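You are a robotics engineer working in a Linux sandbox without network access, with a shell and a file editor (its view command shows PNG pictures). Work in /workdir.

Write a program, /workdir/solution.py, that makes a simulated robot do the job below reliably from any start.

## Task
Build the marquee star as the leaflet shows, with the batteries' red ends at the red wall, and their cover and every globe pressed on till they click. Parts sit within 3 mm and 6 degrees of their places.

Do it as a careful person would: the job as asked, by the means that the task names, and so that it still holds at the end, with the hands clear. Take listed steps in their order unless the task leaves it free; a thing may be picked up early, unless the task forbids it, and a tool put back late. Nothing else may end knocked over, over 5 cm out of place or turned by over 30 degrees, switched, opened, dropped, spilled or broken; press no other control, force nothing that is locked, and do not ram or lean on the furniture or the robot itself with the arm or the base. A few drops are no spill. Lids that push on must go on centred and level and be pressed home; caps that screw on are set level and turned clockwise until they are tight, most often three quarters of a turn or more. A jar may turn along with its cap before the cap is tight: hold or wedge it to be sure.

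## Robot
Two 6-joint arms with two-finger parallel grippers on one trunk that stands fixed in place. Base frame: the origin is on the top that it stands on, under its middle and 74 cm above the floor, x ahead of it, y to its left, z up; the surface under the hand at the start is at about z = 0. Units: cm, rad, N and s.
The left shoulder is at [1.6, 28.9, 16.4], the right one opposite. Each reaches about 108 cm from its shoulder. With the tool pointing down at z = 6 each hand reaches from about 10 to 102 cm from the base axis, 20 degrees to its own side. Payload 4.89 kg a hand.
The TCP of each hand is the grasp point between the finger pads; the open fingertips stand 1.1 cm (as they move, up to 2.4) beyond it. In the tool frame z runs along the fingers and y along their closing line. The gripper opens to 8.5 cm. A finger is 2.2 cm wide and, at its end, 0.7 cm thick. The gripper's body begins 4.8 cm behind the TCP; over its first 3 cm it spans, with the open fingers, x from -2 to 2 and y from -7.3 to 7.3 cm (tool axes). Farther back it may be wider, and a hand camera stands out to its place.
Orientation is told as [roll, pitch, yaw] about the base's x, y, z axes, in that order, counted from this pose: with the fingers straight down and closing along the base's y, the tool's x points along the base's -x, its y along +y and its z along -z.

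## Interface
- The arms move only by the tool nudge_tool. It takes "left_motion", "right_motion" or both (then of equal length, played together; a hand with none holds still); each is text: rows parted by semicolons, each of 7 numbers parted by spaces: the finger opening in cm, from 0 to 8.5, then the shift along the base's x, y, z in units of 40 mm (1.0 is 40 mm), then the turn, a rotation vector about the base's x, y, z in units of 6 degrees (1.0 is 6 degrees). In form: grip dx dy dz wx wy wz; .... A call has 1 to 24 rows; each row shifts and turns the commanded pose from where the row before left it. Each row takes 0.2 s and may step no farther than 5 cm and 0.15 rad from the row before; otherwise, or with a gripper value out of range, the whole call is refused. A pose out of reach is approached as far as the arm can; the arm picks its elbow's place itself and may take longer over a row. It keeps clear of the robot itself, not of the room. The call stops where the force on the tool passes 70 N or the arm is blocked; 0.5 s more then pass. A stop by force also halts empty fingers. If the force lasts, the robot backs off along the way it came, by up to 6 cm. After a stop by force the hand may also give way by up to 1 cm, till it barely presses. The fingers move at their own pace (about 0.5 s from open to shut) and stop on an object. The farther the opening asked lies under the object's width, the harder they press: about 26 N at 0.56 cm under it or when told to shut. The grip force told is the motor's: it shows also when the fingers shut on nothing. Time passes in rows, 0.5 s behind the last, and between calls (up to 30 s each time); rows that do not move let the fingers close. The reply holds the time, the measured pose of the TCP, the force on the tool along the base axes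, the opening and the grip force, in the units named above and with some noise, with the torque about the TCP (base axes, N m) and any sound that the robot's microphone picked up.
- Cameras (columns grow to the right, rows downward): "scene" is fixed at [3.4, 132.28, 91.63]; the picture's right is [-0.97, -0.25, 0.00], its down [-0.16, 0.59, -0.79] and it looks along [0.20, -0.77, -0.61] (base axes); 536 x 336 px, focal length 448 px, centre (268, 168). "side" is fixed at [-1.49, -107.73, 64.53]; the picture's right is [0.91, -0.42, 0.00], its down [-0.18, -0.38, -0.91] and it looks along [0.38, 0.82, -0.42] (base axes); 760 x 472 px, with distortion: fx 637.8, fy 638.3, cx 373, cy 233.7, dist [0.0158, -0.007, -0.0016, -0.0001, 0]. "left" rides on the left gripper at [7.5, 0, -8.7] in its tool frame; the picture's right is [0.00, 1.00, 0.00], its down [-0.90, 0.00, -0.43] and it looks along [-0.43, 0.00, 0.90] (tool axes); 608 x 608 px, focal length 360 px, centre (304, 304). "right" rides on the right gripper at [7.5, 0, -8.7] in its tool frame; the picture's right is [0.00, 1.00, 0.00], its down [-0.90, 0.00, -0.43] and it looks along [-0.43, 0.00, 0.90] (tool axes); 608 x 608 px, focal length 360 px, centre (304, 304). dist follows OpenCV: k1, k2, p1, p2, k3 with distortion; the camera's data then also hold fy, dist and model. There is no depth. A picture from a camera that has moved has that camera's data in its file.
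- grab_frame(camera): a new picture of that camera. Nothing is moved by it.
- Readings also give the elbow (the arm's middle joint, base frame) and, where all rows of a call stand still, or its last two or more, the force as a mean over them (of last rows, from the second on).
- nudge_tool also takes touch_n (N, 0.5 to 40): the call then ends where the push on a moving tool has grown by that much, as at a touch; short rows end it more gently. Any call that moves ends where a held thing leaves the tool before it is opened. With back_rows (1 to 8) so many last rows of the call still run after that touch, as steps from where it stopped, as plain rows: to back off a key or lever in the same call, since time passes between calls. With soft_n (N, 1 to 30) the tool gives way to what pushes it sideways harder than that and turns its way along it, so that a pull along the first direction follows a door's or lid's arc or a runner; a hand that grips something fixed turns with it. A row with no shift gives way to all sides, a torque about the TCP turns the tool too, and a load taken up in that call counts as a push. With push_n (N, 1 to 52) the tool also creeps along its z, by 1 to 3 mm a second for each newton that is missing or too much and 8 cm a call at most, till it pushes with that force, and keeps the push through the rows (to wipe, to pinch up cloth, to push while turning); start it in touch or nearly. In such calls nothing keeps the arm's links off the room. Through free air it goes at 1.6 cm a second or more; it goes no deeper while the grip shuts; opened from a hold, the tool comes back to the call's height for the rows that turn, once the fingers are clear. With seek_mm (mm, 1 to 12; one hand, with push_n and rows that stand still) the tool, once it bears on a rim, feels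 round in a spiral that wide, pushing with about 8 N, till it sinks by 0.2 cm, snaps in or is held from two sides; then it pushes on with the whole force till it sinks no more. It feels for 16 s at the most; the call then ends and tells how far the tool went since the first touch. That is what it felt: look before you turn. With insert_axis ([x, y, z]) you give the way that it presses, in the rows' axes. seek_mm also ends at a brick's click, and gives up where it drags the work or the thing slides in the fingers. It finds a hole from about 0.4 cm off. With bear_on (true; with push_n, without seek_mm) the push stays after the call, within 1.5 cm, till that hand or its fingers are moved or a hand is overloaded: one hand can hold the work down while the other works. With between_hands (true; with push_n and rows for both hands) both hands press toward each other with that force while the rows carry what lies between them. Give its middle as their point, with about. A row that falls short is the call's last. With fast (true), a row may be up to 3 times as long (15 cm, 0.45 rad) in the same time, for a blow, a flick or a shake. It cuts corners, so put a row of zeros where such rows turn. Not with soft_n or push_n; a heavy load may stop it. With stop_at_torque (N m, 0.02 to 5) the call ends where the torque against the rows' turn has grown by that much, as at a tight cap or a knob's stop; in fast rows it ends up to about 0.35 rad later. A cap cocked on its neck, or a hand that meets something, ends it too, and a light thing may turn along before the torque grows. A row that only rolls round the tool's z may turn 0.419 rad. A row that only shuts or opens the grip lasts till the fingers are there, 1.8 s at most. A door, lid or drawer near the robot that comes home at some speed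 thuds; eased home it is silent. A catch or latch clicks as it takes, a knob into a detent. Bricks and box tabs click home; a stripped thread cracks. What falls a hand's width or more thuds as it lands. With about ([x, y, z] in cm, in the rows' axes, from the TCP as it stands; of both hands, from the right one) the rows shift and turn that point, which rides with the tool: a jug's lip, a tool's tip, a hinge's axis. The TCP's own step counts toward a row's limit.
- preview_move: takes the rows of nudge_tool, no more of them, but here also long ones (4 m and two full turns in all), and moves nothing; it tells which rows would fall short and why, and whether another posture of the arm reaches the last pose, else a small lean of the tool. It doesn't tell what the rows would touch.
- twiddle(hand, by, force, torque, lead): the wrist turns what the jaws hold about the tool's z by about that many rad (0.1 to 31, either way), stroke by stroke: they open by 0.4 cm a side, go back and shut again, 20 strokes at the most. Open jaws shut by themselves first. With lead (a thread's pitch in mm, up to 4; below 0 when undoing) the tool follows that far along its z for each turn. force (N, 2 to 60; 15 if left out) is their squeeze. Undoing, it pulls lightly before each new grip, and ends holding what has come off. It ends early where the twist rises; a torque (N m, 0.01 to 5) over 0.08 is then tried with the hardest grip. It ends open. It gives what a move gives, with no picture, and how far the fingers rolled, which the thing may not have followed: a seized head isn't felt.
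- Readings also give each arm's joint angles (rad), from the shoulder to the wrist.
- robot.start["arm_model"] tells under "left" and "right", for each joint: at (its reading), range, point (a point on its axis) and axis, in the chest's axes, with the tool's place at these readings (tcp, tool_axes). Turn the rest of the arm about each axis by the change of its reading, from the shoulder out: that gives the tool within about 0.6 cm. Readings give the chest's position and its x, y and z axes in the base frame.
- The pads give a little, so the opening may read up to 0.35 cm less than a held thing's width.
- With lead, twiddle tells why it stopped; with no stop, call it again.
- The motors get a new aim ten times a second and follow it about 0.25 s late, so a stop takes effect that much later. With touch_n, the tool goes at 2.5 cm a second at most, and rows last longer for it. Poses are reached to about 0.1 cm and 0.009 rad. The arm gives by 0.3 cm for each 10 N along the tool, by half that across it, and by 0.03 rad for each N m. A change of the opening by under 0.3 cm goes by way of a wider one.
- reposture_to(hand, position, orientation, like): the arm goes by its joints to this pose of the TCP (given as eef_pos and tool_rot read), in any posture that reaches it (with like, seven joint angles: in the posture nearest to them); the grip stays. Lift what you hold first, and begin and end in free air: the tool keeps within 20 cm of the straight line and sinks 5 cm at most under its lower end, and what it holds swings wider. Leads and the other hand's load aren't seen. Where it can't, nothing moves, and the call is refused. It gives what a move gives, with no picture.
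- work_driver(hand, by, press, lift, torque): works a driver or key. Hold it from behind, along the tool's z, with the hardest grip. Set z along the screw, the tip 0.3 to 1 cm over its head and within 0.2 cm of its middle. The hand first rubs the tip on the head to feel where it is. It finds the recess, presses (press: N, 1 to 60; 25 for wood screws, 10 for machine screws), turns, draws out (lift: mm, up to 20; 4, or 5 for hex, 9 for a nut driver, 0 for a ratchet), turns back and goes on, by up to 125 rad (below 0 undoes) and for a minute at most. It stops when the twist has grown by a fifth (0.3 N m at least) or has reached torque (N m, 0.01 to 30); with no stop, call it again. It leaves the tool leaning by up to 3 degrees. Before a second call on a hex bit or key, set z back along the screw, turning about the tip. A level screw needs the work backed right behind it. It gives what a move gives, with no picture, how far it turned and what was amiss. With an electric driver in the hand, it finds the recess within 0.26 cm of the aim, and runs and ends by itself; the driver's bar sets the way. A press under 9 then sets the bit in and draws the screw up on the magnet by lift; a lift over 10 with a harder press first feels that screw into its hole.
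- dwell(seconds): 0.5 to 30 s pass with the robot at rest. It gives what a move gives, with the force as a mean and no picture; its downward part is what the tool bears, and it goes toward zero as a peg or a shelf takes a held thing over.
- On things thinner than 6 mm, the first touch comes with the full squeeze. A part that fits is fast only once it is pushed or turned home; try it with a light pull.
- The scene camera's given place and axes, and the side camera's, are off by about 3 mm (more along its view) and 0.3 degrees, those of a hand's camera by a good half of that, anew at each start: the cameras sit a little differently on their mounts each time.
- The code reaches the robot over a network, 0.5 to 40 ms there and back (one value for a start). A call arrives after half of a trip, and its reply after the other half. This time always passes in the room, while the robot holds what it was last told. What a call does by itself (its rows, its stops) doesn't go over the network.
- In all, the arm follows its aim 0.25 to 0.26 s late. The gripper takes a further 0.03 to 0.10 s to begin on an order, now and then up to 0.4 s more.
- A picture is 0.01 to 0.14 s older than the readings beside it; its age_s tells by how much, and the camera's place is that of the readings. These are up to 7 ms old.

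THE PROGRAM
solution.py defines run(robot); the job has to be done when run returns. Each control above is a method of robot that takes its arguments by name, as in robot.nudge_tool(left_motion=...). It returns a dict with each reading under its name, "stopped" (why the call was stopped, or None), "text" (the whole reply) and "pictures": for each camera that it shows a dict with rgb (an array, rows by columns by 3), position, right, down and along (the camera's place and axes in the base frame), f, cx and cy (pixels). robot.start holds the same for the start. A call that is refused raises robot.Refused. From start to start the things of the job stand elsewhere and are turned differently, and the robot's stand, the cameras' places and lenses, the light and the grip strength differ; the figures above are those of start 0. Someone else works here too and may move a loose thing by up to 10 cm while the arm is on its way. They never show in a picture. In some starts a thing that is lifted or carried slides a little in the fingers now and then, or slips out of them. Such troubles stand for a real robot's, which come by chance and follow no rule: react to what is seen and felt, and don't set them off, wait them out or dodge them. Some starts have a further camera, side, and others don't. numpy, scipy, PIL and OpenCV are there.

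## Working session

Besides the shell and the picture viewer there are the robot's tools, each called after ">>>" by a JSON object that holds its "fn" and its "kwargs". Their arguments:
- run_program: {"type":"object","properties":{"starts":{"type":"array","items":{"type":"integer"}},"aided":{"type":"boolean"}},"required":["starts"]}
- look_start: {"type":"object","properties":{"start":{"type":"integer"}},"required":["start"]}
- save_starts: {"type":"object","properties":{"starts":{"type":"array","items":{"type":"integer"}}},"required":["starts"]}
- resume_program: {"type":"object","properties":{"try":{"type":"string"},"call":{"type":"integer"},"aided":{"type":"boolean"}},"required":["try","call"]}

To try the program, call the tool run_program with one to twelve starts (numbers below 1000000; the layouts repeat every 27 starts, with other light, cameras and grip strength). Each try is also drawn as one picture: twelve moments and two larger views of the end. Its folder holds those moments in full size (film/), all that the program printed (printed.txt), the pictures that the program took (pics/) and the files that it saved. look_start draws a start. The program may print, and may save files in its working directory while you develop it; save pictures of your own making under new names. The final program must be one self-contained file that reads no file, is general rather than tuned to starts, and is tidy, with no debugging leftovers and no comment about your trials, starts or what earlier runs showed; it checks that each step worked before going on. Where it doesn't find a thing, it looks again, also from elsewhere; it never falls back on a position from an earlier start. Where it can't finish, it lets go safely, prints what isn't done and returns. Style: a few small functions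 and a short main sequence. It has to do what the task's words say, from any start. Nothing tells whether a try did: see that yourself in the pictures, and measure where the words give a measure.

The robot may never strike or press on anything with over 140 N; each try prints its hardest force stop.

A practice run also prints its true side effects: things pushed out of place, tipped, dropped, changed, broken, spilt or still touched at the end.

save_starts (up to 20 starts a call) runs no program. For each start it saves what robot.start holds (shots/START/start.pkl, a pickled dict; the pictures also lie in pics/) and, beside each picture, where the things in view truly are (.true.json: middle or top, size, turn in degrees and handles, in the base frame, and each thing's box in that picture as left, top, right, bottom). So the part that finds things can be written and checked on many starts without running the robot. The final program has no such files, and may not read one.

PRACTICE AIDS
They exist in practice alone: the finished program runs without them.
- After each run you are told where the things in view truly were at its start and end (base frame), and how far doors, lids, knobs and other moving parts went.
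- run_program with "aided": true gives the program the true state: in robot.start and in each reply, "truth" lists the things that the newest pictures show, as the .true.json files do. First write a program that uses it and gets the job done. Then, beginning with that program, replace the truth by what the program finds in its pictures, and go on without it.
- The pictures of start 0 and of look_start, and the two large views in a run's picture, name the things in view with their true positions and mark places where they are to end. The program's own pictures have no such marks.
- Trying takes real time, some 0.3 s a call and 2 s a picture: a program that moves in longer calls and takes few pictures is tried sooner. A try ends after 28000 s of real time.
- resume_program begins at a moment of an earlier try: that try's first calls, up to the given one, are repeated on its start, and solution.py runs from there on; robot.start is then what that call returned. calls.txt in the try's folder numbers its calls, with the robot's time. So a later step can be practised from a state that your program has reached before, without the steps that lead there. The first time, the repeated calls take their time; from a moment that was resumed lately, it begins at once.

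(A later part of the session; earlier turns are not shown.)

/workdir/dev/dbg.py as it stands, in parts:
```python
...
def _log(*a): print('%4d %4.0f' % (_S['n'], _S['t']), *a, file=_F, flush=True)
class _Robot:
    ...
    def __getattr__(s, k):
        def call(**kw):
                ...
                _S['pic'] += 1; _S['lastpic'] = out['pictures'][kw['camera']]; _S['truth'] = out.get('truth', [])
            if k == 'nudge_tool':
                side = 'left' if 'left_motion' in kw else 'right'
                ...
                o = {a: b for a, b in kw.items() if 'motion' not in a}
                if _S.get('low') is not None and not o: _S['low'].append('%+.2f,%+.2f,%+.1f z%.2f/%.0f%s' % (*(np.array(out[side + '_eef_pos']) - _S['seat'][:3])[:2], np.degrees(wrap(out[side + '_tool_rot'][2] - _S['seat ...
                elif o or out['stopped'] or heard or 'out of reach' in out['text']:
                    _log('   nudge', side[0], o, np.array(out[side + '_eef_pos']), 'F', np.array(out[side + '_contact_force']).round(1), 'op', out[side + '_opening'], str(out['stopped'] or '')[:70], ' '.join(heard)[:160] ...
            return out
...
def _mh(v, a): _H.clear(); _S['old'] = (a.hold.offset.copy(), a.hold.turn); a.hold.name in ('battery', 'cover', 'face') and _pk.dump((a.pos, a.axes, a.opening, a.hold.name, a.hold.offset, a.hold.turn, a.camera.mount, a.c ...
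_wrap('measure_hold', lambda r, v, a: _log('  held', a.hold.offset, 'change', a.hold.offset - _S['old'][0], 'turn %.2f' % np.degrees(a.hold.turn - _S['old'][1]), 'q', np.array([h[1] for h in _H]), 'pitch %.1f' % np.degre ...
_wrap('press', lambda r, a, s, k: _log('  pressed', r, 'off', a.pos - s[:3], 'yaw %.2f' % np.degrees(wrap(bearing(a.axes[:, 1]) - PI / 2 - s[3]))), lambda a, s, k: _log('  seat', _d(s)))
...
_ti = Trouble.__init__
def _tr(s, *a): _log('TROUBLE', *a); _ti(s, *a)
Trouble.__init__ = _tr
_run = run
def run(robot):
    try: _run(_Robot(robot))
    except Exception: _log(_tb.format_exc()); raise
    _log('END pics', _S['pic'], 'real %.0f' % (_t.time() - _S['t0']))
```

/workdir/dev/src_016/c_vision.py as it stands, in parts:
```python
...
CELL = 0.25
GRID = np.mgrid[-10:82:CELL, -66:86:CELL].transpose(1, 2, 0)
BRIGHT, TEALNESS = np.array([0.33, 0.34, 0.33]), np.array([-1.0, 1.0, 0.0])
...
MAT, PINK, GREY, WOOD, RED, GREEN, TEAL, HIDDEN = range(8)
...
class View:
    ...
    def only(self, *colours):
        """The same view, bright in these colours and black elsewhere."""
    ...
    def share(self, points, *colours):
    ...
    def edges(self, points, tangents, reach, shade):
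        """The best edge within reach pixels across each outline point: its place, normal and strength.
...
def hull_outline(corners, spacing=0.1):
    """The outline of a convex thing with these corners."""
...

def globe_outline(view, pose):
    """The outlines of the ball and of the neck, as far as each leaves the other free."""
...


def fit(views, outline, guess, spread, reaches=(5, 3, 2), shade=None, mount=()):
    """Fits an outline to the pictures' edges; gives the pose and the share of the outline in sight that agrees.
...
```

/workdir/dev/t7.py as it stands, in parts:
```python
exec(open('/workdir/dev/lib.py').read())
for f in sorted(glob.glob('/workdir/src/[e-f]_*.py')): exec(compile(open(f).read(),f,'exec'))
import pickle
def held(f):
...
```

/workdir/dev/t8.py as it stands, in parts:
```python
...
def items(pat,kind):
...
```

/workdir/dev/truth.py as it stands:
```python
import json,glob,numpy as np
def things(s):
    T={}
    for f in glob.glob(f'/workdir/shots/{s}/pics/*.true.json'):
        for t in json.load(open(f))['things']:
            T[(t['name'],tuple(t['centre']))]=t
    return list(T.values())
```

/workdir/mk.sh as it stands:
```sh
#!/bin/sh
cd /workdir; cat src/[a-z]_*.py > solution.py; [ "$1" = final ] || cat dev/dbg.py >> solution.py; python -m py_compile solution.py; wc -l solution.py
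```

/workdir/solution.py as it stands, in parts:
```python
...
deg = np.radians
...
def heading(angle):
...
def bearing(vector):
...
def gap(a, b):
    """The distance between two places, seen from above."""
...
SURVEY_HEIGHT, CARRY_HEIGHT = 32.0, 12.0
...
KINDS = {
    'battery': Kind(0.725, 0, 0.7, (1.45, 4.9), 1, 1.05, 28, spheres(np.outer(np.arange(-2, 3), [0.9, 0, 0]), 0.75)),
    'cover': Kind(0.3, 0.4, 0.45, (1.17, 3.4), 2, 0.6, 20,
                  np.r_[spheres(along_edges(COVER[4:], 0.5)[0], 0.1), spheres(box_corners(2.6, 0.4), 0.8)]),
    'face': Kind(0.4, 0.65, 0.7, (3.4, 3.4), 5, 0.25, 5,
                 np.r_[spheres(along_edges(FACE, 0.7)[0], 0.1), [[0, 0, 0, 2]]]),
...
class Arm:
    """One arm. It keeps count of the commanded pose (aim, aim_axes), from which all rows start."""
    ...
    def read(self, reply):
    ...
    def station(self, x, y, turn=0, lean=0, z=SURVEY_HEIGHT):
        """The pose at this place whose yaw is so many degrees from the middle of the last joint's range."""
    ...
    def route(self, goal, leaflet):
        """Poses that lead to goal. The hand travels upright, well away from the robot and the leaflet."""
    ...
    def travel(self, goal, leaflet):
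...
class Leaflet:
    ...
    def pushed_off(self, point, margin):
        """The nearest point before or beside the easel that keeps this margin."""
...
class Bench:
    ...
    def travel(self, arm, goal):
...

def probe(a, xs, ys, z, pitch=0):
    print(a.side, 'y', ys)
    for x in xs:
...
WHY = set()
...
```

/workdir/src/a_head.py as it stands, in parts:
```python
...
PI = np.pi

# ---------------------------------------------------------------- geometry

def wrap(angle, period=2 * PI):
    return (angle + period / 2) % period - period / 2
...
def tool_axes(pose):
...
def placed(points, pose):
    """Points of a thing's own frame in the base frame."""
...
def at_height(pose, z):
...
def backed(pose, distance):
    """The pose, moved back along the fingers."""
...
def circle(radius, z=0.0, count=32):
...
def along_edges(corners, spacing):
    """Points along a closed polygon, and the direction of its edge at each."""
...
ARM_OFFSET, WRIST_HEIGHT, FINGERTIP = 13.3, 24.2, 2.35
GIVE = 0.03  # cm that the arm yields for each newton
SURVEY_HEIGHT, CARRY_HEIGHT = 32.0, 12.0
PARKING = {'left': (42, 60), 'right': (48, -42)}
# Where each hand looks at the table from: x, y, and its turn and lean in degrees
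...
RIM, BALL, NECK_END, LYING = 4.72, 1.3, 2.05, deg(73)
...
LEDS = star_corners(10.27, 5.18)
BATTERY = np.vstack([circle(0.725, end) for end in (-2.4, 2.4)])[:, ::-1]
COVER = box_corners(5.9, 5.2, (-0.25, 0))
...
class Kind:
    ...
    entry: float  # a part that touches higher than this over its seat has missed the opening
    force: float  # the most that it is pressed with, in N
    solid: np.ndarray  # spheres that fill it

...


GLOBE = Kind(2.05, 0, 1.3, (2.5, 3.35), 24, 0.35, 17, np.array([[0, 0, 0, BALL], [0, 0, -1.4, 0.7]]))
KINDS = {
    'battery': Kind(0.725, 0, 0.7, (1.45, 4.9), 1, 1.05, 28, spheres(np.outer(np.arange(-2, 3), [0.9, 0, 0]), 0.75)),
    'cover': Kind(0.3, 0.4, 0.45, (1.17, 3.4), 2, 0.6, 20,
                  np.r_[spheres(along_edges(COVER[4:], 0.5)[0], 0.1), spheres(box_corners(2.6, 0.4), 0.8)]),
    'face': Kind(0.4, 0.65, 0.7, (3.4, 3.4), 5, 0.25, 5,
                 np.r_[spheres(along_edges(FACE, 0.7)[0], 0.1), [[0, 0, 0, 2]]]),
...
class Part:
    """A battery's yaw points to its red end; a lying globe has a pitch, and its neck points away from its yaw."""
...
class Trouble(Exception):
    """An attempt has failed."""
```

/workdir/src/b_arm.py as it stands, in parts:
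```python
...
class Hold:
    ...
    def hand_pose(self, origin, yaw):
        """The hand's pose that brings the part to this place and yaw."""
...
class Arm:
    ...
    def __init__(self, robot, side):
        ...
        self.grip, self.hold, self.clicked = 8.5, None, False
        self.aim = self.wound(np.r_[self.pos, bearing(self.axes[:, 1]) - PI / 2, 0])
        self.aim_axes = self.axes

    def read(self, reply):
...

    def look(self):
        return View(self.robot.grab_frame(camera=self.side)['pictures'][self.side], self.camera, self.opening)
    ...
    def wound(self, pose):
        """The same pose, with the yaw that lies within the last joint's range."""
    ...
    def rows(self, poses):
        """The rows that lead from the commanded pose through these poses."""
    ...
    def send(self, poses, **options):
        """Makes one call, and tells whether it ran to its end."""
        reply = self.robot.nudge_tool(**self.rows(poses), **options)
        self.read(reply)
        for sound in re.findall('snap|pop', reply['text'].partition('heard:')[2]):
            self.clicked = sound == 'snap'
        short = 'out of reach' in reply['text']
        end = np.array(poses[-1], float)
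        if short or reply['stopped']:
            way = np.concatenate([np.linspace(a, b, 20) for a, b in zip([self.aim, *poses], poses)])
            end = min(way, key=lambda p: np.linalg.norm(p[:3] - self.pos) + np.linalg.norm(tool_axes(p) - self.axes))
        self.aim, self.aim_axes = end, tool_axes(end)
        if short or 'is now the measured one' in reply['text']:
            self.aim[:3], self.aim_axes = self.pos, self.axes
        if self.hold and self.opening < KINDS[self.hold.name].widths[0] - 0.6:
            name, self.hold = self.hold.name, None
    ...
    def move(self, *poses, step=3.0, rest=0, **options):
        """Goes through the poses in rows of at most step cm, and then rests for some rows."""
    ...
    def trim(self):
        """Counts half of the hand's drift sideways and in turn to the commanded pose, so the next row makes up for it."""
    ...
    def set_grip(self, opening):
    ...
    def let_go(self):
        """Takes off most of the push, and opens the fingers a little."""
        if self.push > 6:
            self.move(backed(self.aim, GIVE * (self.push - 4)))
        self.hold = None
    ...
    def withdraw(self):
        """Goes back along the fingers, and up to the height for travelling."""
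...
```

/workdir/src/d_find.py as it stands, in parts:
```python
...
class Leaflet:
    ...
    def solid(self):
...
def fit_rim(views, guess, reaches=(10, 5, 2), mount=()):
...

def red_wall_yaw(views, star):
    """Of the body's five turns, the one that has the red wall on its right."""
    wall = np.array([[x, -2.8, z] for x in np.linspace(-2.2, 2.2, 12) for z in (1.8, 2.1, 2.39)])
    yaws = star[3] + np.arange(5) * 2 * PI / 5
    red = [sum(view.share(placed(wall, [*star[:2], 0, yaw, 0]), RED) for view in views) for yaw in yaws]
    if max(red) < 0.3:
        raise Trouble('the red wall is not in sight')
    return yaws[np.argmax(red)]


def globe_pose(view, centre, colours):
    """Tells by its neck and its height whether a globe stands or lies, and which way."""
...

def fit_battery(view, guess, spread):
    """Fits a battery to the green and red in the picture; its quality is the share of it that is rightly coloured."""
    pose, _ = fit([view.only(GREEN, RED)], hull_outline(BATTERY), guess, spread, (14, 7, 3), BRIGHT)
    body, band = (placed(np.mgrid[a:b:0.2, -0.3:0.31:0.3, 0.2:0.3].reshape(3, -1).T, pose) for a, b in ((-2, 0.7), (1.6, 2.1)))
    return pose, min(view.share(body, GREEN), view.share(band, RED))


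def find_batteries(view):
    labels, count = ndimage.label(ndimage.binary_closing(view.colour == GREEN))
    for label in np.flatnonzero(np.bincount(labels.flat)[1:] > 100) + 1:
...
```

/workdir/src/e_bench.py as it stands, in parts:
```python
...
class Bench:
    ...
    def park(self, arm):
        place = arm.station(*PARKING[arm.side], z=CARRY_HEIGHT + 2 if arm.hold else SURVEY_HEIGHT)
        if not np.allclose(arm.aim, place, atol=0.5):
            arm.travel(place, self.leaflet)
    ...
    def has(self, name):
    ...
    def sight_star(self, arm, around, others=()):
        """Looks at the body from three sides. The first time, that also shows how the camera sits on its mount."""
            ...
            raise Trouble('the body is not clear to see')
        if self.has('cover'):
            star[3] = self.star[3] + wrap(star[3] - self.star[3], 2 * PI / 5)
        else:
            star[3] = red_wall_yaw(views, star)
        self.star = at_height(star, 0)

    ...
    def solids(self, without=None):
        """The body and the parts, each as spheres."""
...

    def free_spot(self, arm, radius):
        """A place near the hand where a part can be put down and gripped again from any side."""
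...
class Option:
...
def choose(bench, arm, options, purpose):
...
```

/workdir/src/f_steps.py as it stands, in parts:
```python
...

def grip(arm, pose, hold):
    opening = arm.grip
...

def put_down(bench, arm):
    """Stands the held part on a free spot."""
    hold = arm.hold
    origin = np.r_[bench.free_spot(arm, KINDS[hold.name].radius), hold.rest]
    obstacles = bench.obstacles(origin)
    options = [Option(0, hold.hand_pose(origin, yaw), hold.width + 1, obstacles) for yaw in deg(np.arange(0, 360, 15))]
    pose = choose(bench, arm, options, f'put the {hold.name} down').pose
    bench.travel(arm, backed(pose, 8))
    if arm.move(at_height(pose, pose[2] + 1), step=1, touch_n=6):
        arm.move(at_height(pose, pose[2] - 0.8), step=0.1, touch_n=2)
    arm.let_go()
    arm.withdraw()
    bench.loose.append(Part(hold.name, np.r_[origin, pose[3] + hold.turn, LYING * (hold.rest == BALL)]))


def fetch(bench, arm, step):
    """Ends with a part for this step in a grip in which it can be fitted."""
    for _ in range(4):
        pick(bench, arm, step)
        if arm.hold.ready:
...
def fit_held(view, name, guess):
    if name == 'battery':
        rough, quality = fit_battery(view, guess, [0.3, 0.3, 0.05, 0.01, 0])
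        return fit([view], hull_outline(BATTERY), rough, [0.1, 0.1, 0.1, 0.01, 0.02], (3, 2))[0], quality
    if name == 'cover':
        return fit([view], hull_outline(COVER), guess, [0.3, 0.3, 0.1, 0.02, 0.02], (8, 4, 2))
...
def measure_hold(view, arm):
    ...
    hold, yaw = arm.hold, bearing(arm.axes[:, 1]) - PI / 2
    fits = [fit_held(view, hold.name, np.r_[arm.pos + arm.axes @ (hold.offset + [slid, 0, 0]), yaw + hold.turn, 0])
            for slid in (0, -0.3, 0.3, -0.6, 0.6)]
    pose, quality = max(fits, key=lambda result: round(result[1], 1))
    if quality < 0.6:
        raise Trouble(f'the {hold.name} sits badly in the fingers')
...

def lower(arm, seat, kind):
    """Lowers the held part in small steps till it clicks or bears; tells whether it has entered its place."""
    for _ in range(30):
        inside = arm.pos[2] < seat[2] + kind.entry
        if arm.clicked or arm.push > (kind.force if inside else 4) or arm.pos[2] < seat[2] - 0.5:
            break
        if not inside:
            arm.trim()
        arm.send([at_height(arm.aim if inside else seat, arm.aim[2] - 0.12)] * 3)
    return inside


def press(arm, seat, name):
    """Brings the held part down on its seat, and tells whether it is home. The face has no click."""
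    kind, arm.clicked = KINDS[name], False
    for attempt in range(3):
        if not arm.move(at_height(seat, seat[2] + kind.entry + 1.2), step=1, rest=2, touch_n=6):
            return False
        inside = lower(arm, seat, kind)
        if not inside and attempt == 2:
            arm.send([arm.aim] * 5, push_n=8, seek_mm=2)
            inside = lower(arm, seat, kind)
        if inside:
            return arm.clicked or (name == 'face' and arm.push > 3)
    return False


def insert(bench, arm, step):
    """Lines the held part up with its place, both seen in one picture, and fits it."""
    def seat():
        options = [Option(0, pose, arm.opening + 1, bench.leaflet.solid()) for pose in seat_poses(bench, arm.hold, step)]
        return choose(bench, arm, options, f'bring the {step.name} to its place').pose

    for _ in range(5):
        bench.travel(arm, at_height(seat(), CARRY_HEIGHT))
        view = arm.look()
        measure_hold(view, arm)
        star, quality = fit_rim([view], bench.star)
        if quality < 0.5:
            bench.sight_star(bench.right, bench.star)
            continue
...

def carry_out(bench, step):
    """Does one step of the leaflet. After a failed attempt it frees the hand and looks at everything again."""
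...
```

>>> {"fn": "resume_program", "kwargs": {"try": "019_start51", "call": 50}}

```text
start 51: the program ran to its end; ended at 118 s after 474 calls; force stops 0; side effects: star cell is still touched; picture: runs/022_start51/film.png
truly, at the start (base frame, cm): marquee star middle [35.6, 22.2, 2.4], turned -88.0 degrees; star face middle [44.3, 57.4, 0.9], turned 0.0 degrees; green battery middle [16.7, 12.5, 0.7], turned 24.0 degrees; green battery middle [56.0, 5.0, 0.7], turned -92.0 degrees; battery cover middle [12.6, -10.4, 0.5], turned -48.0 degrees; pink globe middle [31.5, 3.2, 1.6], turned 84.0 degrees; white globe middle [24.7, -13.4, 1.2], turned 58.0 degrees; pink globe middle [32.8, -16.5, 2.2], turned -90.0 degrees; white globe middle [32.8, -11.7, 2.2], turned -90.0 degrees; pink globe middle [47.8, 1.2, 1.6], turned 115.0 degrees; white globe middle [20.6, -25.5, 1.6], turned 143.0 degrees; pink globe middle [44.9, -11.7, 1.6], turned 97.0 degrees; white globe middle [50.5, -17.0, 1.6], turned 14.0 degrees; pink globe middle [28.5, -29.5, 1.6], turned 180.0 degrees; white globe middle [38.3, -11.7, 2.2], turned -90.0 degrees; star leaflet middle [68.9, 15.9, 13.3], turned -89.0 degrees
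truly, at the end (base frame, cm): marquee star middle [35.6, 22.2, 2.4], turned -88.0 degrees; star face middle [44.3, 57.4, 0.9], turned 0.0 degrees; green battery middle [36.1, -58.2, 14.3], turned -51.0 degrees; green battery middle [56.0, 5.0, 0.7], turned -92.0 degrees; battery cover middle [12.6, -10.4, 0.5], turned -48.0 degrees; pink globe middle [31.5, 3.2, 1.6], turned 84.0 degrees; white globe middle [24.7, -13.4, 1.2], turned 58.0 degrees; pink globe middle [32.8, -16.5, 2.2], turned -90.0 degrees; white globe middle [32.8, -11.7, 2.2], turned -90.0 degrees; pink globe middle [47.8, 1.2, 1.6], turned 115.0 degrees; white globe middle [20.6, -25.5, 1.6], turned 143.0 degrees; pink globe middle [44.9, -11.7, 1.6], turned 97.0 degrees; white globe middle [50.5, -17.0, 1.6], turned 14.0 degrees; pink globe middle [28.5, -29.5, 1.6], turned 180.0 degrees; white globe middle [38.3, -11.7, 2.2], turned -90.0 degrees; star leaflet middle [68.9, 15.9, 13.3], turned -89.0 degrees
[22.11 77.89 32.16]
right y (35, 28, 20, 12, 0, -10)
 40 ...... ...... ...... ...... ...... ......
 30 OOOOOO .OO... ...... ...... ...... ......
 20 OOOOOO OOOOOO ...... ...... ...... ......
 12 OOOOOO OOO.OO .....J ...... ...... ......
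  5 OOOOOO OO..OJ .....J .....J xxxxxJ ......
right y (-14, -19, -24, -30, -42, -52)
 32 ...... ...... ...... ...... J..... J.....
 28 ...... ...... ...... ...... Jxxxxx Jx.xxx
 24 ...... ...... ...... xxxxxx Jxxxxx Jxxxxx
 20 .....J ...... xxxxxx xxxxxx xxxxxx xJxxxx
 12 .....J xxxxxJ xxxxxx xxxxxx xxxxxx xxxxxx
  4 .....J xxxxxJ xxxxxJ xxxxxx xxxxxx xxxxxx
left y (10, 0, -10, -20)
 45 ...... ...... ...... J.....
 32 ...... ...... J..... J.....
 20 J..... J..... J..... JOOOOO
{" the arm would meet the robot's body", ' joint 6 at its end (1 is at the shoulder)'}
```

```bash
cd /workdir; ls shots | head -30 | tr '\n' ' '; ls shots/3/pics; python - <<'E'
import cv2,glob,numpy as np
fs=[glob.glob('shots/%d/pics/*scene.png'%k)[0] for k in range(1,25) if glob.glob('shots/%d/pics/*scene.png'%k)][:20]
ims=[cv2.resize(cv2.imread(f),(320,200),interpolation=cv2.INTER_AREA) for f in fs]
cv2.imwrite('v/a.png',np.vstack([np.hstack(ims[i:i+5]) for i in range(0,20,5)]))
E
```

```text
0 1 10 11 12 13 14 15 16 17 18 19 2 20 21 22 23 24 25 26 3 4 5 6 7 8 9 000_left.json
000_left.png
000_left.true.json
000_right.json
000_right.png
000_right.true.json
000_scene.json
000_scene.png
000_scene.true.json
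000_side.json
000_side.png
000_side.true.json
```

View /workdir/v/a.png

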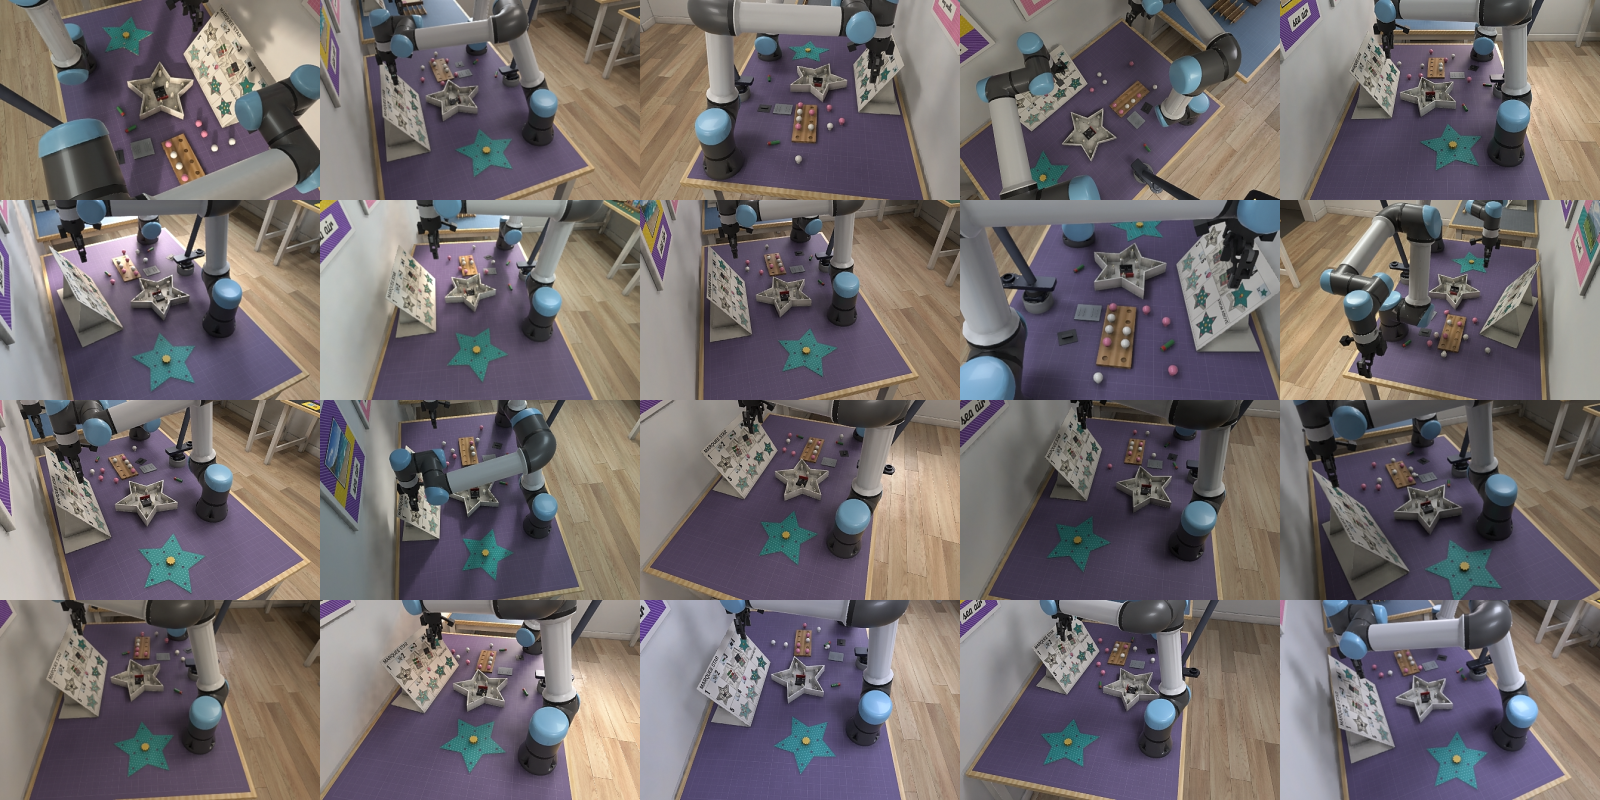

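```bash
cd /workdir; cat > dev/sub.py <<'E'
def sub(f, a, b):
    s = open(f).read(); assert s.count(a) == 1, (f, a, s.count(a)); open(f, 'w').write(s.replace(a, b))
def between(f, a, b, new):
    s = open(f).read(); i = s.index(a); j = s.index(b, i) if b else len(s); open(f, 'w').write(s[:i] + new + s[j:])
A, B, C, D, E_, F = ['/workdir/src/' + n + '.py' for n in ('a_head', 'b_arm', 'c_vision', 'd_find', 'e_bench', 'f_steps')]
G = '/workdir/dev/dbg.py'
E
python - <<'E'
exec(open('dev/sub.py').read())
between(B, "    def route(", "    def travel(", '''    def route(self, goal, leaflet):
        """Poses that lead to goal. The hand swings round its base upright, well away from the robot and the leaflet."""
        if gap(self.aim, goal) < 4 and np.linalg.norm(goal[3:] - self.aim[3:]) < 0.5:
            return [goal]
        ends = [(gap(pose, self.base), bearing(pose[:2] - self.base)) for pose in (self.aim, goal)]
        radius, angle = np.linspace(*ends, 9).T
        sag = KINDS[self.hold.name].radius * abs(np.sin(self.hold.lean)) if self.hold else 0
        way = np.linspace(self.aim, goal, 9)
        way[:, :2] = self.base + np.maximum(radius, 32)[:, None] * heading(angle)
        way[:, 2], way[:, 4] = max(self.aim[2], goal[2], CARRY_HEIGHT + sag), 0
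        for pose in way:
            if leaflet and pose[2] < SURVEY_HEIGHT - 1:
                pose[:2] = leaflet.pushed_off(pose[:2], 11)
            pose[:2] *= max(1, 20 / gap(pose, [0, 0]))
        return [*way, goal]

''')
E
python - <<'E'
s=open('/workdir/solution.py').read(); tail=s[s.index('\ndef probe('):]
import glob
tail=tail[:tail.index('def run')]+'''def run(robot):
    l, r = Arm(robot, 'left'), Arm(robot, 'right'); r.grip = 0
    l.aim[4] = deg(20); r.travel(r.station(36, 0, z=16), None)
    for place in ((-14, 78), (-30, 64), (-36, 48)):
        l.travel(l.station(*place), None)
        print(l.pos, robot.dwell(seconds=0.5)['left_joint angles'])
        probe(r, (38, 30, 22, 14), (42, 36, 30, 24), 7)
    print(WHY)
'''
open('/workdir/solution.py','w').write(''.join(open(f).read() for f in sorted(glob.glob('/workdir/src/*.py')))+tail)
E
```

```text
(no output)
```

>>> {"fn": "resume_program", "kwargs": {"try": "019_start51", "call": 50}}

```text
start 51: the program crashed; ended at 113 s after 199 calls; force stops 0; side effects: star cell is still touched; picture: runs/023_start51/film.png
truly, at the start (base frame, cm): marquee star middle [35.6, 22.2, 2.4], turned -88.0 degrees; star face middle [44.3, 57.4, 0.9], turned 0.0 degrees; green battery middle [16.7, 12.5, 0.7], turned 24.0 degrees; green battery middle [56.0, 5.0, 0.7], turned -92.0 degrees; battery cover middle [12.6, -10.4, 0.5], turned -48.0 degrees; pink globe middle [31.5, 3.2, 1.6], turned 84.0 degrees; white globe middle [24.7, -13.4, 1.2], turned 58.0 degrees; pink globe middle [32.8, -16.5, 2.2], turned -90.0 degrees; white globe middle [32.8, -11.7, 2.2], turned -90.0 degrees; pink globe middle [47.8, 1.2, 1.6], turned 115.0 degrees; white globe middle [20.6, -25.5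, 1.6], turned 143.0 degrees; pink globe middle [44.9, -11.7, 1.6], turned 97.0 degrees; white globe middle [50.5, -17.0, 1.6], turned 14.0 degrees; pink globe middle [28.5, -29.5, 1.6], turned 180.0 degrees; white globe middle [38.3, -11.7, 2.2], turned -90.0 degrees; star leaflet middle [68.9, 15.9, 13.3], turned -89.0 degrees
truly, at the end (base frame, cm): marquee star middle [35.6, 22.2, 2.4], turned -88.0 degrees; star face middle [44.3, 57.4, 0.9], turned 0.0 degrees; green battery middle [35.6, 0.1, 14.1], turned 40.0 degrees; green battery middle [56.0, 5.0, 0.7], turned -92.0 degrees; battery cover middle [12.6, -10.4, 0.5], turned -48.0 degrees; pink globe middle [31.5, 3.2, 1.6], turned 84.0 degrees; white globe middle [24.7, -13.4, 1.2], turned 58.0 degrees; pink globe middle [32.8, -16.5, 2.2], turned -90.0 degrees; white globe middle [32.8, -11.7, 2.2], turned -90.0 degrees; pink globe middle [47.8, 1.2, 1.6], turned 115.0 degrees; white globe middle [20.6, -25.5, 1.6], turned 143.0 degrees; pink globe middle [44.9, -11.7, 1.6], turned 97.0 degrees; white globe middle [50.5, -17.0, 1.6], turned 14.0 degrees; pink globe middle [28.5, -29.5, 1.6], turned 180.0 degrees; white globe middle [38.3, -11.7, 2.2], turned -90.0 degrees; globe holder middle [35.6, -11.7, 0.6], turned -90.0 degrees
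[-14.12  78.01  32.12] [-2.41, -0.241, 0.0, 1.847, 1.604, 1.571, -0.003]
right y (42, 36, 30, 24)
 38 ...... ...... ...... ......
 30 .O.... ...... ...... ......
 22 OOOOOJ OO.... ...... ......
 14 OOOOOJ OOOOOJ O.O..J .....J
[-30.25  64.06  32.02] [-2.915, -0.206, 0.0, 1.82, 1.606, 1.573, -0.002]
right y (42, 36, 30, 24)
 38 ...... ...... ...... ......
 30 ...... ...... ...... ......
 22 .O...J .O.... ...... ......
 14 OOOOOJ OOOOOJ O....J .....J
Traceback (most recent call last):
  File "solution.py", line 1039, in run
    l.travel(l.station(*place), None)
    ~~~~~~~~^^^^^^^^^^^^^^^^^^^^^^^^^
  File "solution.py", line 317, in travel
    raise Trouble(f'the {self.side} hand was stopped on its way')
<run_path>.Trouble: the left hand was stopped on its way
```

```bash
cd /workdir; python - <<'E'
exec(open('dev/sub.py').read())
sub(A, "PARKING = {'left': (42, 60), 'right': (48, -42)}", "PARKING = {'left': (-26, 68), 'right': (38, -56)}")
sub(A, "BATTERY = np.vstack([circle(0.725, end) for end in (-2.4, 2.4)])[:, ::-1]", "BATTERY, BAND = np.vstack([circle(0.735, end) for end in (-2.44, 2.44)])[:, ::-1], circle(0.725, 1.33)[:, ::-1]")
sub(A, "    force: float  # the most that it is pressed with, in N\n", "    clicks: bool\n")
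sub(A, "24, 0.35, 17,", "24, 0.35, True,")
sub(A, "1, 1.05, 28,", "1, 1.05, True,")
sub(A, "2, 0.6, 20,", "2, 0.6, True,")
sub(A, "5, 0.25, 5,", "5, 0.25, False,")
sub(A, "GIVE = 0.03  # cm that the arm yields for each newton\n", "GIVE = 0.03  # cm that the arm yields for each newton\nTOUCH, FIRM, HARD = 4, 8, 17  # pushes, in N\n")

sub(B, """        self.aim = self.wound(np.r_[self.pos, bearing(self.axes[:, 1]) - PI / 2, 0])
        self.aim_axes = self.axes
""", """        self.aim, self.aim_axes = self.measured(), self.axes
""")
sub(B, """    def look(self):""", """    def measured(self):
        pitch = np.arctan2(self.axes[2, 0], -self.axes[2, 2])
        return self.wound(np.r_[self.pos, bearing(self.axes[:, 1]) - PI / 2, pitch])

    def look(self):""")
sub(B, """        reply = self.robot.nudge_tool(**self.rows(poses), **options)
""", """        try:
            reply = self.robot.nudge_tool(**self.rows(poses), **options)
        except self.robot.Refused as refusal:
            raise Trouble(f'a move was refused ({refusal})') from refusal
""")
between(B, "        end = np.array(poses[-1], float)", "        if self.hold and self.opening <", """        end = np.array(poses[-1], float)
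        if reply['stopped']:
            way = np.concatenate([np.linspace(a, b, 20) for a, b in zip([self.aim, *poses], poses)])
            end = min(way, key=lambda p: np.linalg.norm(p[:3] - self.pos) + np.linalg.norm(tool_axes(p) - self.axes))
        self.aim, self.aim_axes = end, tool_axes(end)
        if short or 'is now the measured one' in reply['text']:
            self.aim, self.aim_axes = self.measured(), self.axes
""")
sub(B, "        if self.push > 6:\n            self.move(backed(self.aim, GIVE * (self.push - 4)))", "        if self.push > FIRM:\n            self.move(backed(self.aim, GIVE * (self.push - TOUCH)))")

sub(C, """def globe_outline(view, pose):""", """def battery_outline(view, pose):
    \"\"\"The outline, and the upper part of the red band's edge.\"\"\"
    hull, hull_way = hull_outline(BATTERY)(view, pose)
    band, band_way = along_edges(BAND, 0.06)
    upper = band[:, 2] > 0.4
    return np.vstack([hull, band[upper]]), np.vstack([hull_way, band_way[upper]])


def globe_outline(view, pose):""")
between(D, "def fit_battery(", "def find_batteries(", '''def fit_battery(view, guess, spread):
    """Fits a battery, roughly by its colours and then by its edges. It counts only with its band at the right end."""
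    rough, _ = fit([view.only(GREEN, RED)], hull_outline(BATTERY), guess, spread * np.r_[1, 1, 0, 1, 0], (14, 7, 3), BRIGHT)
    pose, quality = fit([view], battery_outline, rough, spread, (4, 2))
    body, band = (placed(np.mgrid[a:b:0.1, -0.5:0.51:0.1, 0.5:0.6].reshape(3, -1).T, pose) for a, b in ((-2, 1), (1.6, 2.2)))
    return pose, quality * (min(view.share(body, GREEN), view.share(band, RED)) > 0.35)


''')
sub(F, """        rough, quality = fit_battery(view, guess, [0.3, 0.3, 0.05, 0.01, 0])
        return fit([view], hull_outline(BATTERY), rough, [0.1, 0.1, 0.1, 0.01, 0.02], (3, 2))[0], quality
""", """        return fit_battery(view, guess, [0.3, 0.3, 0.03, 0.01, 0.005])
""")

between(D, "def red_wall_yaw(", "def globe_pose(", '''def red_wall_yaw(views, star):
    """Of the body's five turns, the one that has the red wall on its right; None if that is not in sight."""
    wall = np.array([[x, -2.8, z] for x in np.linspace(-2.2, 2.2, 12) for z in (1.8, 2.1, 2.39)])
    yaws = star[3] + np.arange(5) * 2 * PI / 5
    red = [sum(view.share(placed(wall, [*star[:2], 0, yaw, 0]), RED) for view in views) for yaw in yaws]
    return yaws[np.argmax(red)] if max(red) > 0.3 else None


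''')
between(E_, "        if self.has('cover'):\n            star[3]", "        self.star = at_height(star, 0)", """        yaw = None if self.has('cover') else red_wall_yaw(views, star)
        if yaw is None and not self.done:
            raise Trouble('the red wall is not in sight')
        star[3] = self.star[3] + wrap(star[3] - self.star[3], 2 * PI / 5) if yaw is None else yaw
""")
sub(E_, "        if not np.allclose(arm.aim, place, atol=0.5):", "        if gap(arm.aim, place) > 2 or abs(arm.aim[4]) > 0.05:")
between(E_, "    def free_spot(", "\n\n# ------", '''    def free_spots(self, arm, radius):
        """Places on the hand's side of the table where a part can be put down and gripped again, the best first."""
        spots = GRID[::4, ::4].reshape(-1, 2)
        room = ndimage.distance_transform_edt(self.free)[::4, ::4].ravel() * CELL + 1.5
        room = np.minimum(room, KDTree(np.vstack([self.leaflet.solid(), *self.solids()])[:, :2]).query(spots)[0])
        merit = np.minimum(room - radius, 7) - 0.08 * gap(spots, arm.aim)
        handy = (abs(gap(spots, arm.base) - 46) < 16) & (spots[:, 0] > 15) & (room > radius + 1)
        for _ in range(5):
            if handy.any():
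                spot = spots[np.argmax(np.where(handy, merit, -np.inf))]
                handy &= gap(spots, spot) > 10
                yield spot
''')
between(F, "def put_down(", "def fetch(", '''def put_down(bench, arm):
    """Stands the held part on a free spot."""
    hold, options = arm.hold, []
    for rank, spot in enumerate(bench.free_spots(arm, KINDS[hold.name].radius)):
        origin = np.r_[spot, hold.rest]
        obstacles = bench.obstacles(origin)
        options += [Option(0.5 * rank, hold.hand_pose(origin, yaw), hold.width + 1, obstacles, hold,
                           Part(hold.name, np.r_[origin, yaw, LYING * (hold.rest == BALL)]))
                    for yaw in deg(np.arange(0, 360, 24))]
    best = choose(bench, arm, options, f'put the {hold.name} down')
    bench.travel(arm, backed(best.pose, 8))
    if arm.move(at_height(best.pose, best.pose[2] + 1.2), step=1, touch_n=6):
        arm.move(at_height(best.pose, best.pose[2] - 0.8), step=0.1, touch_n=2)
    arm.let_go()
    arm.withdraw()
    bench.loose.append(best.part)


''')
between(F, "def lower(", "def carry_out(", '''def lower(arm, seat, kind):
    """Lowers the held part in small steps till it is firmly home or stuck; tells whether it has entered its place."""
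    for _ in range(36):
        inside = arm.pos[2] < seat[2] + kind.entry
        limit = TOUCH if not inside else HARD if kind.clicks and not arm.clicked else FIRM
        if arm.push > limit or arm.pos[2] < seat[2] - 0.6:
            break
        if not inside:
            arm.trim()
        arm.send([at_height(arm.aim if inside else seat, arm.aim[2] - 0.12)] * 3)
    return inside


def press(arm, seat, kind):
    """Brings the held part down on its seat, and tells whether it is home."""
    arm.clicked = False
    for attempt in range(3):
        if not arm.move(at_height(seat, seat[2] + kind.entry + 1.1), step=1, rest=2, touch_n=6):
            return False
        inside = lower(arm, seat, kind)
        if not inside and attempt == 2:
            arm.send([arm.aim] * 5, push_n=FIRM, seek_mm=2)
            inside = lower(arm, seat, kind)
        if inside:
            return arm.clicked if kind.clicks else arm.push > TOUCH
    return False


def insert(bench, arm, step):
    """Lines the held part up with its place, both seen in one picture, and fits it."""
    def seat():
        options = [Option(0, pose, arm.opening + 1, bench.leaflet.solid()) for pose in seat_poses(bench, hold, step)]
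        return choose(bench, arm, options, f'bring the {step.name} to its place').pose

    hold, kind = arm.hold, KINDS[step.name]
    for _ in range(5):
        bench.travel(arm, at_height(seat(), CARRY_HEIGHT))
        view = arm.look()
        measure_hold(view, arm)
        star, quality = fit_rim([view], bench.star)
        if quality < 0.5:
            bench.sight_star(bench.right, bench.star)
            continue
        bench.star = at_height(star, 0)
        if press(arm, seat(), kind):
            arm.let_go()
            if arm.clicked or not kind.clicks:
                bench.done.append(step)
                return arm.withdraw()
            take_hold(arm, hold)
    raise Trouble(f'the {step.name} does not go home')


''')
between(F, "def grip(", "def put_down(", '''def take_hold(arm, hold):
    opening = arm.grip
    arm.set_grip(0)
    if not KINDS[hold.name].widths[0] - 0.5 < arm.opening < hold.width + 0.35:
        arm.set_grip(opening)
        raise Trouble(f'the fingers missed the {hold.name}')
    arm.hold = hold


def grip(arm, pose, hold):
    if not (arm.move(backed(pose, 1.2), step=1, rest=2, touch_n=6) and arm.move(pose, step=0.3, touch_n=5)):
        arm.move(at_height(arm.aim, arm.pos[2] + 0.2))
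        if arm.pos[2] > pose[2] + 1.6:
            raise Trouble(f'something is in the way to the {hold.name}')
    take_hold(arm, hold)
    arm.withdraw()


''')
sub(G, "if _S.get('low') is not None and not o:", "if _S.get('low') is not None and not o and not out['stopped']:")
sub(G, "            if k == 'nudge_tool':", "            if k == 'preview_move' and 'every row' not in out['text']: _S.setdefault('why', []).append(out['text'].split('(row')[-1][:45])\n            if k == 'nudge_tool':")
sub(G, "def _tr(s, *a): _log('TROUBLE', *a);", "def _tr(s, *a): _log('TROUBLE', *a, *(_S.get('why', [])[-2:] if 'no way' in a[0] else ()));")
sub(G, "str(out['stopped'] or '')[:70]", "str(out['stopped'] or '')[:70] + (' SHORT ' + out['text'].split('out of reach')[1][:90] if 'out of reach' in out['text'] else '')")
E
./mk.sh; cat > dev/t9.py <<'E'
exec(open('/workdir/dev/t8.py').read().split("if __name__")[0])
for f,age,zs in items('runs/019*' if len(sys.argv)<2 else sys.argv[1],'battery'):
    if age>9: continue
    v,pos,axes,name,offset,turn,yaw=held(f); o=[]
    for dx,dz in((0,0),(.5,0),(-.5,0),(0,-.4)):
        g=offset+[dx,0,dz]
        fits=[fit_held(v,name,np.r_[pos+axes@(g+[s,0,0]),yaw+turn,0]) for s in(0,-.3,.3,-.6,.6)]
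        p,q=max(fits,key=lambda r:round(r[1],1)); e=(p[:3]-pos)@axes
        o.append('x%+.2f dz%+.2f q%.2f'%(e[0],e[2]-(zs-.725),q))
    print(f[14:-4],*o,'p%.1f'%np.degrees(p[4]),sep=' | ')
E
python dev/t9.py
```

```text
1105 solution.pyTraceback (most recent call last):
  File "/workdir/dev/t9.py", line 1, in <module>
    exec(open('/workdir/dev/t8.py').read().split("if __name__")[0])
    ~~~~^^^^^^^^^^^^^^^^^^^^^^^^^^^^^^^^^^^^^^^^^^^^^^^^^^^^^^^^^^^
  File "<string>", line 1
    exec(open('/workdir/dev/t7.py').read().split('
                                                 ^
SyntaxError: unterminated string literal (detected at line 1)
```

```bash
cd /workdir; sed -i '1s/.*/exec(open("\/workdir\/dev\/t8.py").read().rsplit("if __name__",1)[0])/' dev/t9.py; python dev/t9.py; python dev/t2.py 2>&1 | grep -v "lying\|nfalse 0" | cut -c1-170
```

```text
27/held_053 | x+0.06 dz+0.02 q0.90 | x+0.06 dz+0.02 q0.90 | x+0.05 dz+0.02 q0.90 | x+0.18 dz-0.15 q0.79 | p0.5
29/held_053 | x+0.25 dz+0.04 q0.97 | x+0.25 dz+0.04 q0.97 | x+0.25 dz+0.04 q0.97 | x+0.58 dz-0.33 q0.57 | p0.3
29/held_208 | x+0.12 dz-0.04 q0.98 | x+0.11 dz-0.04 q0.98 | x+0.12 dz-0.04 q0.98 | x+0.26 dz-0.36 q0.75 | p0.3
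32/held_053 | x-0.18 dz+0.03 q0.84 | x-0.18 dz+0.03 q0.84 | x-0.18 dz+0.03 q0.84 | x+0.07 dz-0.26 q0.60 | p0.4
32/held_115 | x-0.03 dz+0.03 q0.98 | x-0.03 dz+0.03 q0.98 | x-0.03 dz+0.03 q0.98 | x+0.14 dz-0.34 q0.45 | p0.1
32/held_177 | x-0.15 dz+0.08 q0.98 | x-0.15 dz+0.08 q0.98 | x-0.15 dz+0.08 q0.98 | x+0.26 dz-0.35 q0.56 | p0.1
32/held_238 | x-0.12 dz+0.05 q0.82 | x-0.12 dz+0.05 q0.82 | x-0.12 dz+0.05 q0.82 | x+0.22 dz-0.33 q0.51 | p0.2
32/held_352 | x-0.16 dz+0.03 q0.86 | x-0.16 dz+0.03 q0.86 | x-0.16 dz+0.03 q0.86 | x+0.06 dz-0.22 q0.67 | p0.5
46/held_052 | x-0.05 dz+0.01 q1.00 | x-0.05 dz+0.01 q1.00 | x-0.05 dz+0.01 q1.00 | x+0.34 dz-0.43 q0.42 | p0.1
46/held_111 | x+0.05 dz-0.02 q0.97 | x+0.05 dz-0.02 q0.97 | x+0.05 dz-0.02 q0.97 | x+0.22 dz-0.39 q0.59 | p0.3
52/held_054 | x-0.26 dz+0.02 q0.97 | x-0.26 dz+0.02 q0.97 | x-0.26 dz+0.02 q0.97 | x+0.20 dz-0.44 q0.50 | p0.1
52/held_090 | x+0.16 dz-0.05 q0.98 | x+0.16 dz-0.05 q0.98 | x+0.16 dz-0.05 q0.98 | x+0.32 dz-0.37 q0.66 | p0.2
_start1 seen [3, 3, 5, 4, 5, 5, 4, 2, 4, 2, 2, 5, 6] zstd -0.09 0.17 24s
_start2 seen [3, 2, 7, 4, 6, 3, 5, 4, 3, 4, 5, 5, 3] zstd -0.12 0.17 29s
_start4 seen [2, 3, 3, 3, 3, 4, 3, 5, 2, 3, 4, 5, 2] zstd -0.02 0.40 20s
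_start5 seen [2, 2, 4, 4, 5, 3, 4, 5, 3, 6, 3, 4, 4] zstd -0.14 0.16 25s
_start7 seen [3, 3, 4, 3, 4, 3, 6, 3, 2, 2, 9, 2, 6] zstd 0.27 0.30 32s
start10 seen [1, 2, 6, 4, 4, 3, 3, 3, 3, 5, 3, 3, 6] zstd -0.17 0.22 23s
start12 seen [3, 2, 4, 3, 6, 3, 7, 2, 4, 5, 4, 3, 8] zstd -0.04 0.22 30s
start15 seen [3, 3, 4, 2, 2, 6, 5, 4, 3, 2, 2, 4, 4] zstd -0.13 0.38 25s
start16 seen [5, 2, 2, 4, 3, 3, 2, 5, 2, 4, 5, 3, 4] zstd -0.15 0.19 25s
start17 seen [3, 3, 4, 4, 4, 4, 4, 6, 2, 6, 2, 2, 3] zstd -0.09 0.23 24s
start18 seen [1, 4, 3, 4, 4, 5, 4, 4, 5, 4, 3, 4, 6] zstd -0.17 0.27 30s
start19 seen [3, 2, 7, 3, 5, 5, 5, 2, 3, 5, 5, 2, 3] zstd -0.08 0.28 25s
start25 seen [3, 4, 3, 3, 6, 5, 5, 2, 5, 1, 3, 3, 2] zstd -0.10 0.28 28s
start26 seen [4, 4, 3, 2, 5, 4, 8, 4, 4, 5, 8, 4, 7] zstd 0.18 0.19 29s
battery 28 mean [ 0.022  0.022 -0.     0.006  0.892] std [0.061 0.076 0.    0.325 0.055] min [-0.081 -0.111 -0.    -0.61   0.714] max [0.175 0.19  0.    0.868 0.97 ]
cover 15 mean [ 0.021  0.011 -0.021 -0.003  0.999] std [0.052 0.075 0.043 0.291 0.002] min [-0.084 -0.158 -0.083 -0.679  0.995] max [0.126 0.125 0.075 0.471 1.   ]
pink globe 60 mean [ 0.032  0.005 -0.003  0.     0.993] std [0.054 0.062 0.062 0.    0.018] min [-0.064 -0.111 -0.14   0.     0.922] max [0.136 0.146 0.147 0.    1.   ]
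white globe 72 mean [0.021 0.013 0.028 0.    0.989] std [0.057 0.053 0.066 0.    0.021] min [-0.112 -0.111 -0.107  0.     0.912] max [0.151 0.117 0.199 0.    1.   ]
```

```bash
cd /workdir; python - <<'E'
exec(open('dev/sub.py').read())
sub(F, "[0.3, 0.3, 0.03, 0.01, 0.005]", "[0.3, 0.3, 0.05, 0.01, 0.01]")
between(F, "    fits = [fit_held(view", "    if quality < 0.6:", """    pose, quality = None, 0
    for down, along in itertools.product((0, 0.35, 0.7), (0, -0.35, 0.35, -0.7, 0.7)):
        guess = np.r_[arm.pos + arm.axes @ (hold.offset + [along, 0, down]), yaw + hold.turn, 0]
        pose, quality = max((pose, quality), fit_held(view, hold.name, guess), key=lambda result: result[1])
        if quality > 0.9:
            break
""")
sub(F, """    bench.travel(arm, backed(best.pose, 8))
    if arm.move(at_height(best.pose, best.pose[2] + 1.2), step=1, touch_n=6):
        arm.move(at_height(best.pose, best.pose[2] - 0.8), step=0.1, touch_n=2)
    arm.let_go()
    arm.withdraw()
""", """    bench.travel(arm, backed(best.pose, 8))
    release(arm, best.pose)
""")
sub(F, "def put_down(", '''def release(arm, pose):
    """Lets go of the held part where it touches down, at about this pose."""
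    if arm.move(at_height(pose, pose[2] + 1.2), step=1, touch_n=6):
        arm.move(at_height(pose, pose[2] - 0.8), step=0.1, touch_n=2)
    arm.let_go()
    arm.withdraw()


def put_down(''')
sub(F, """                put_down(bench, arm)
            bench.park(arm)
""", """                put_down(bench, arm)
        with contextlib.suppress(Trouble):
            if arm.hold:
                release(arm, at_height(arm.aim, 2.5))
            bench.park(arm)
""")
sub(G, "'q', np.array([h[1] for h in _H]), 'pitch %.1f' % np.degrees(max(_H, key=lambda h: round(h[1], 1))[0][4])", "'q%.2f/%d' % (max(h[1] for h in _H), len(_H)), 'pitch %.1f' % np.degrees(max(_H, key=lambda h: h[1])[0][4])")
E
./mk.sh
```

```text
1116 solution.py
```

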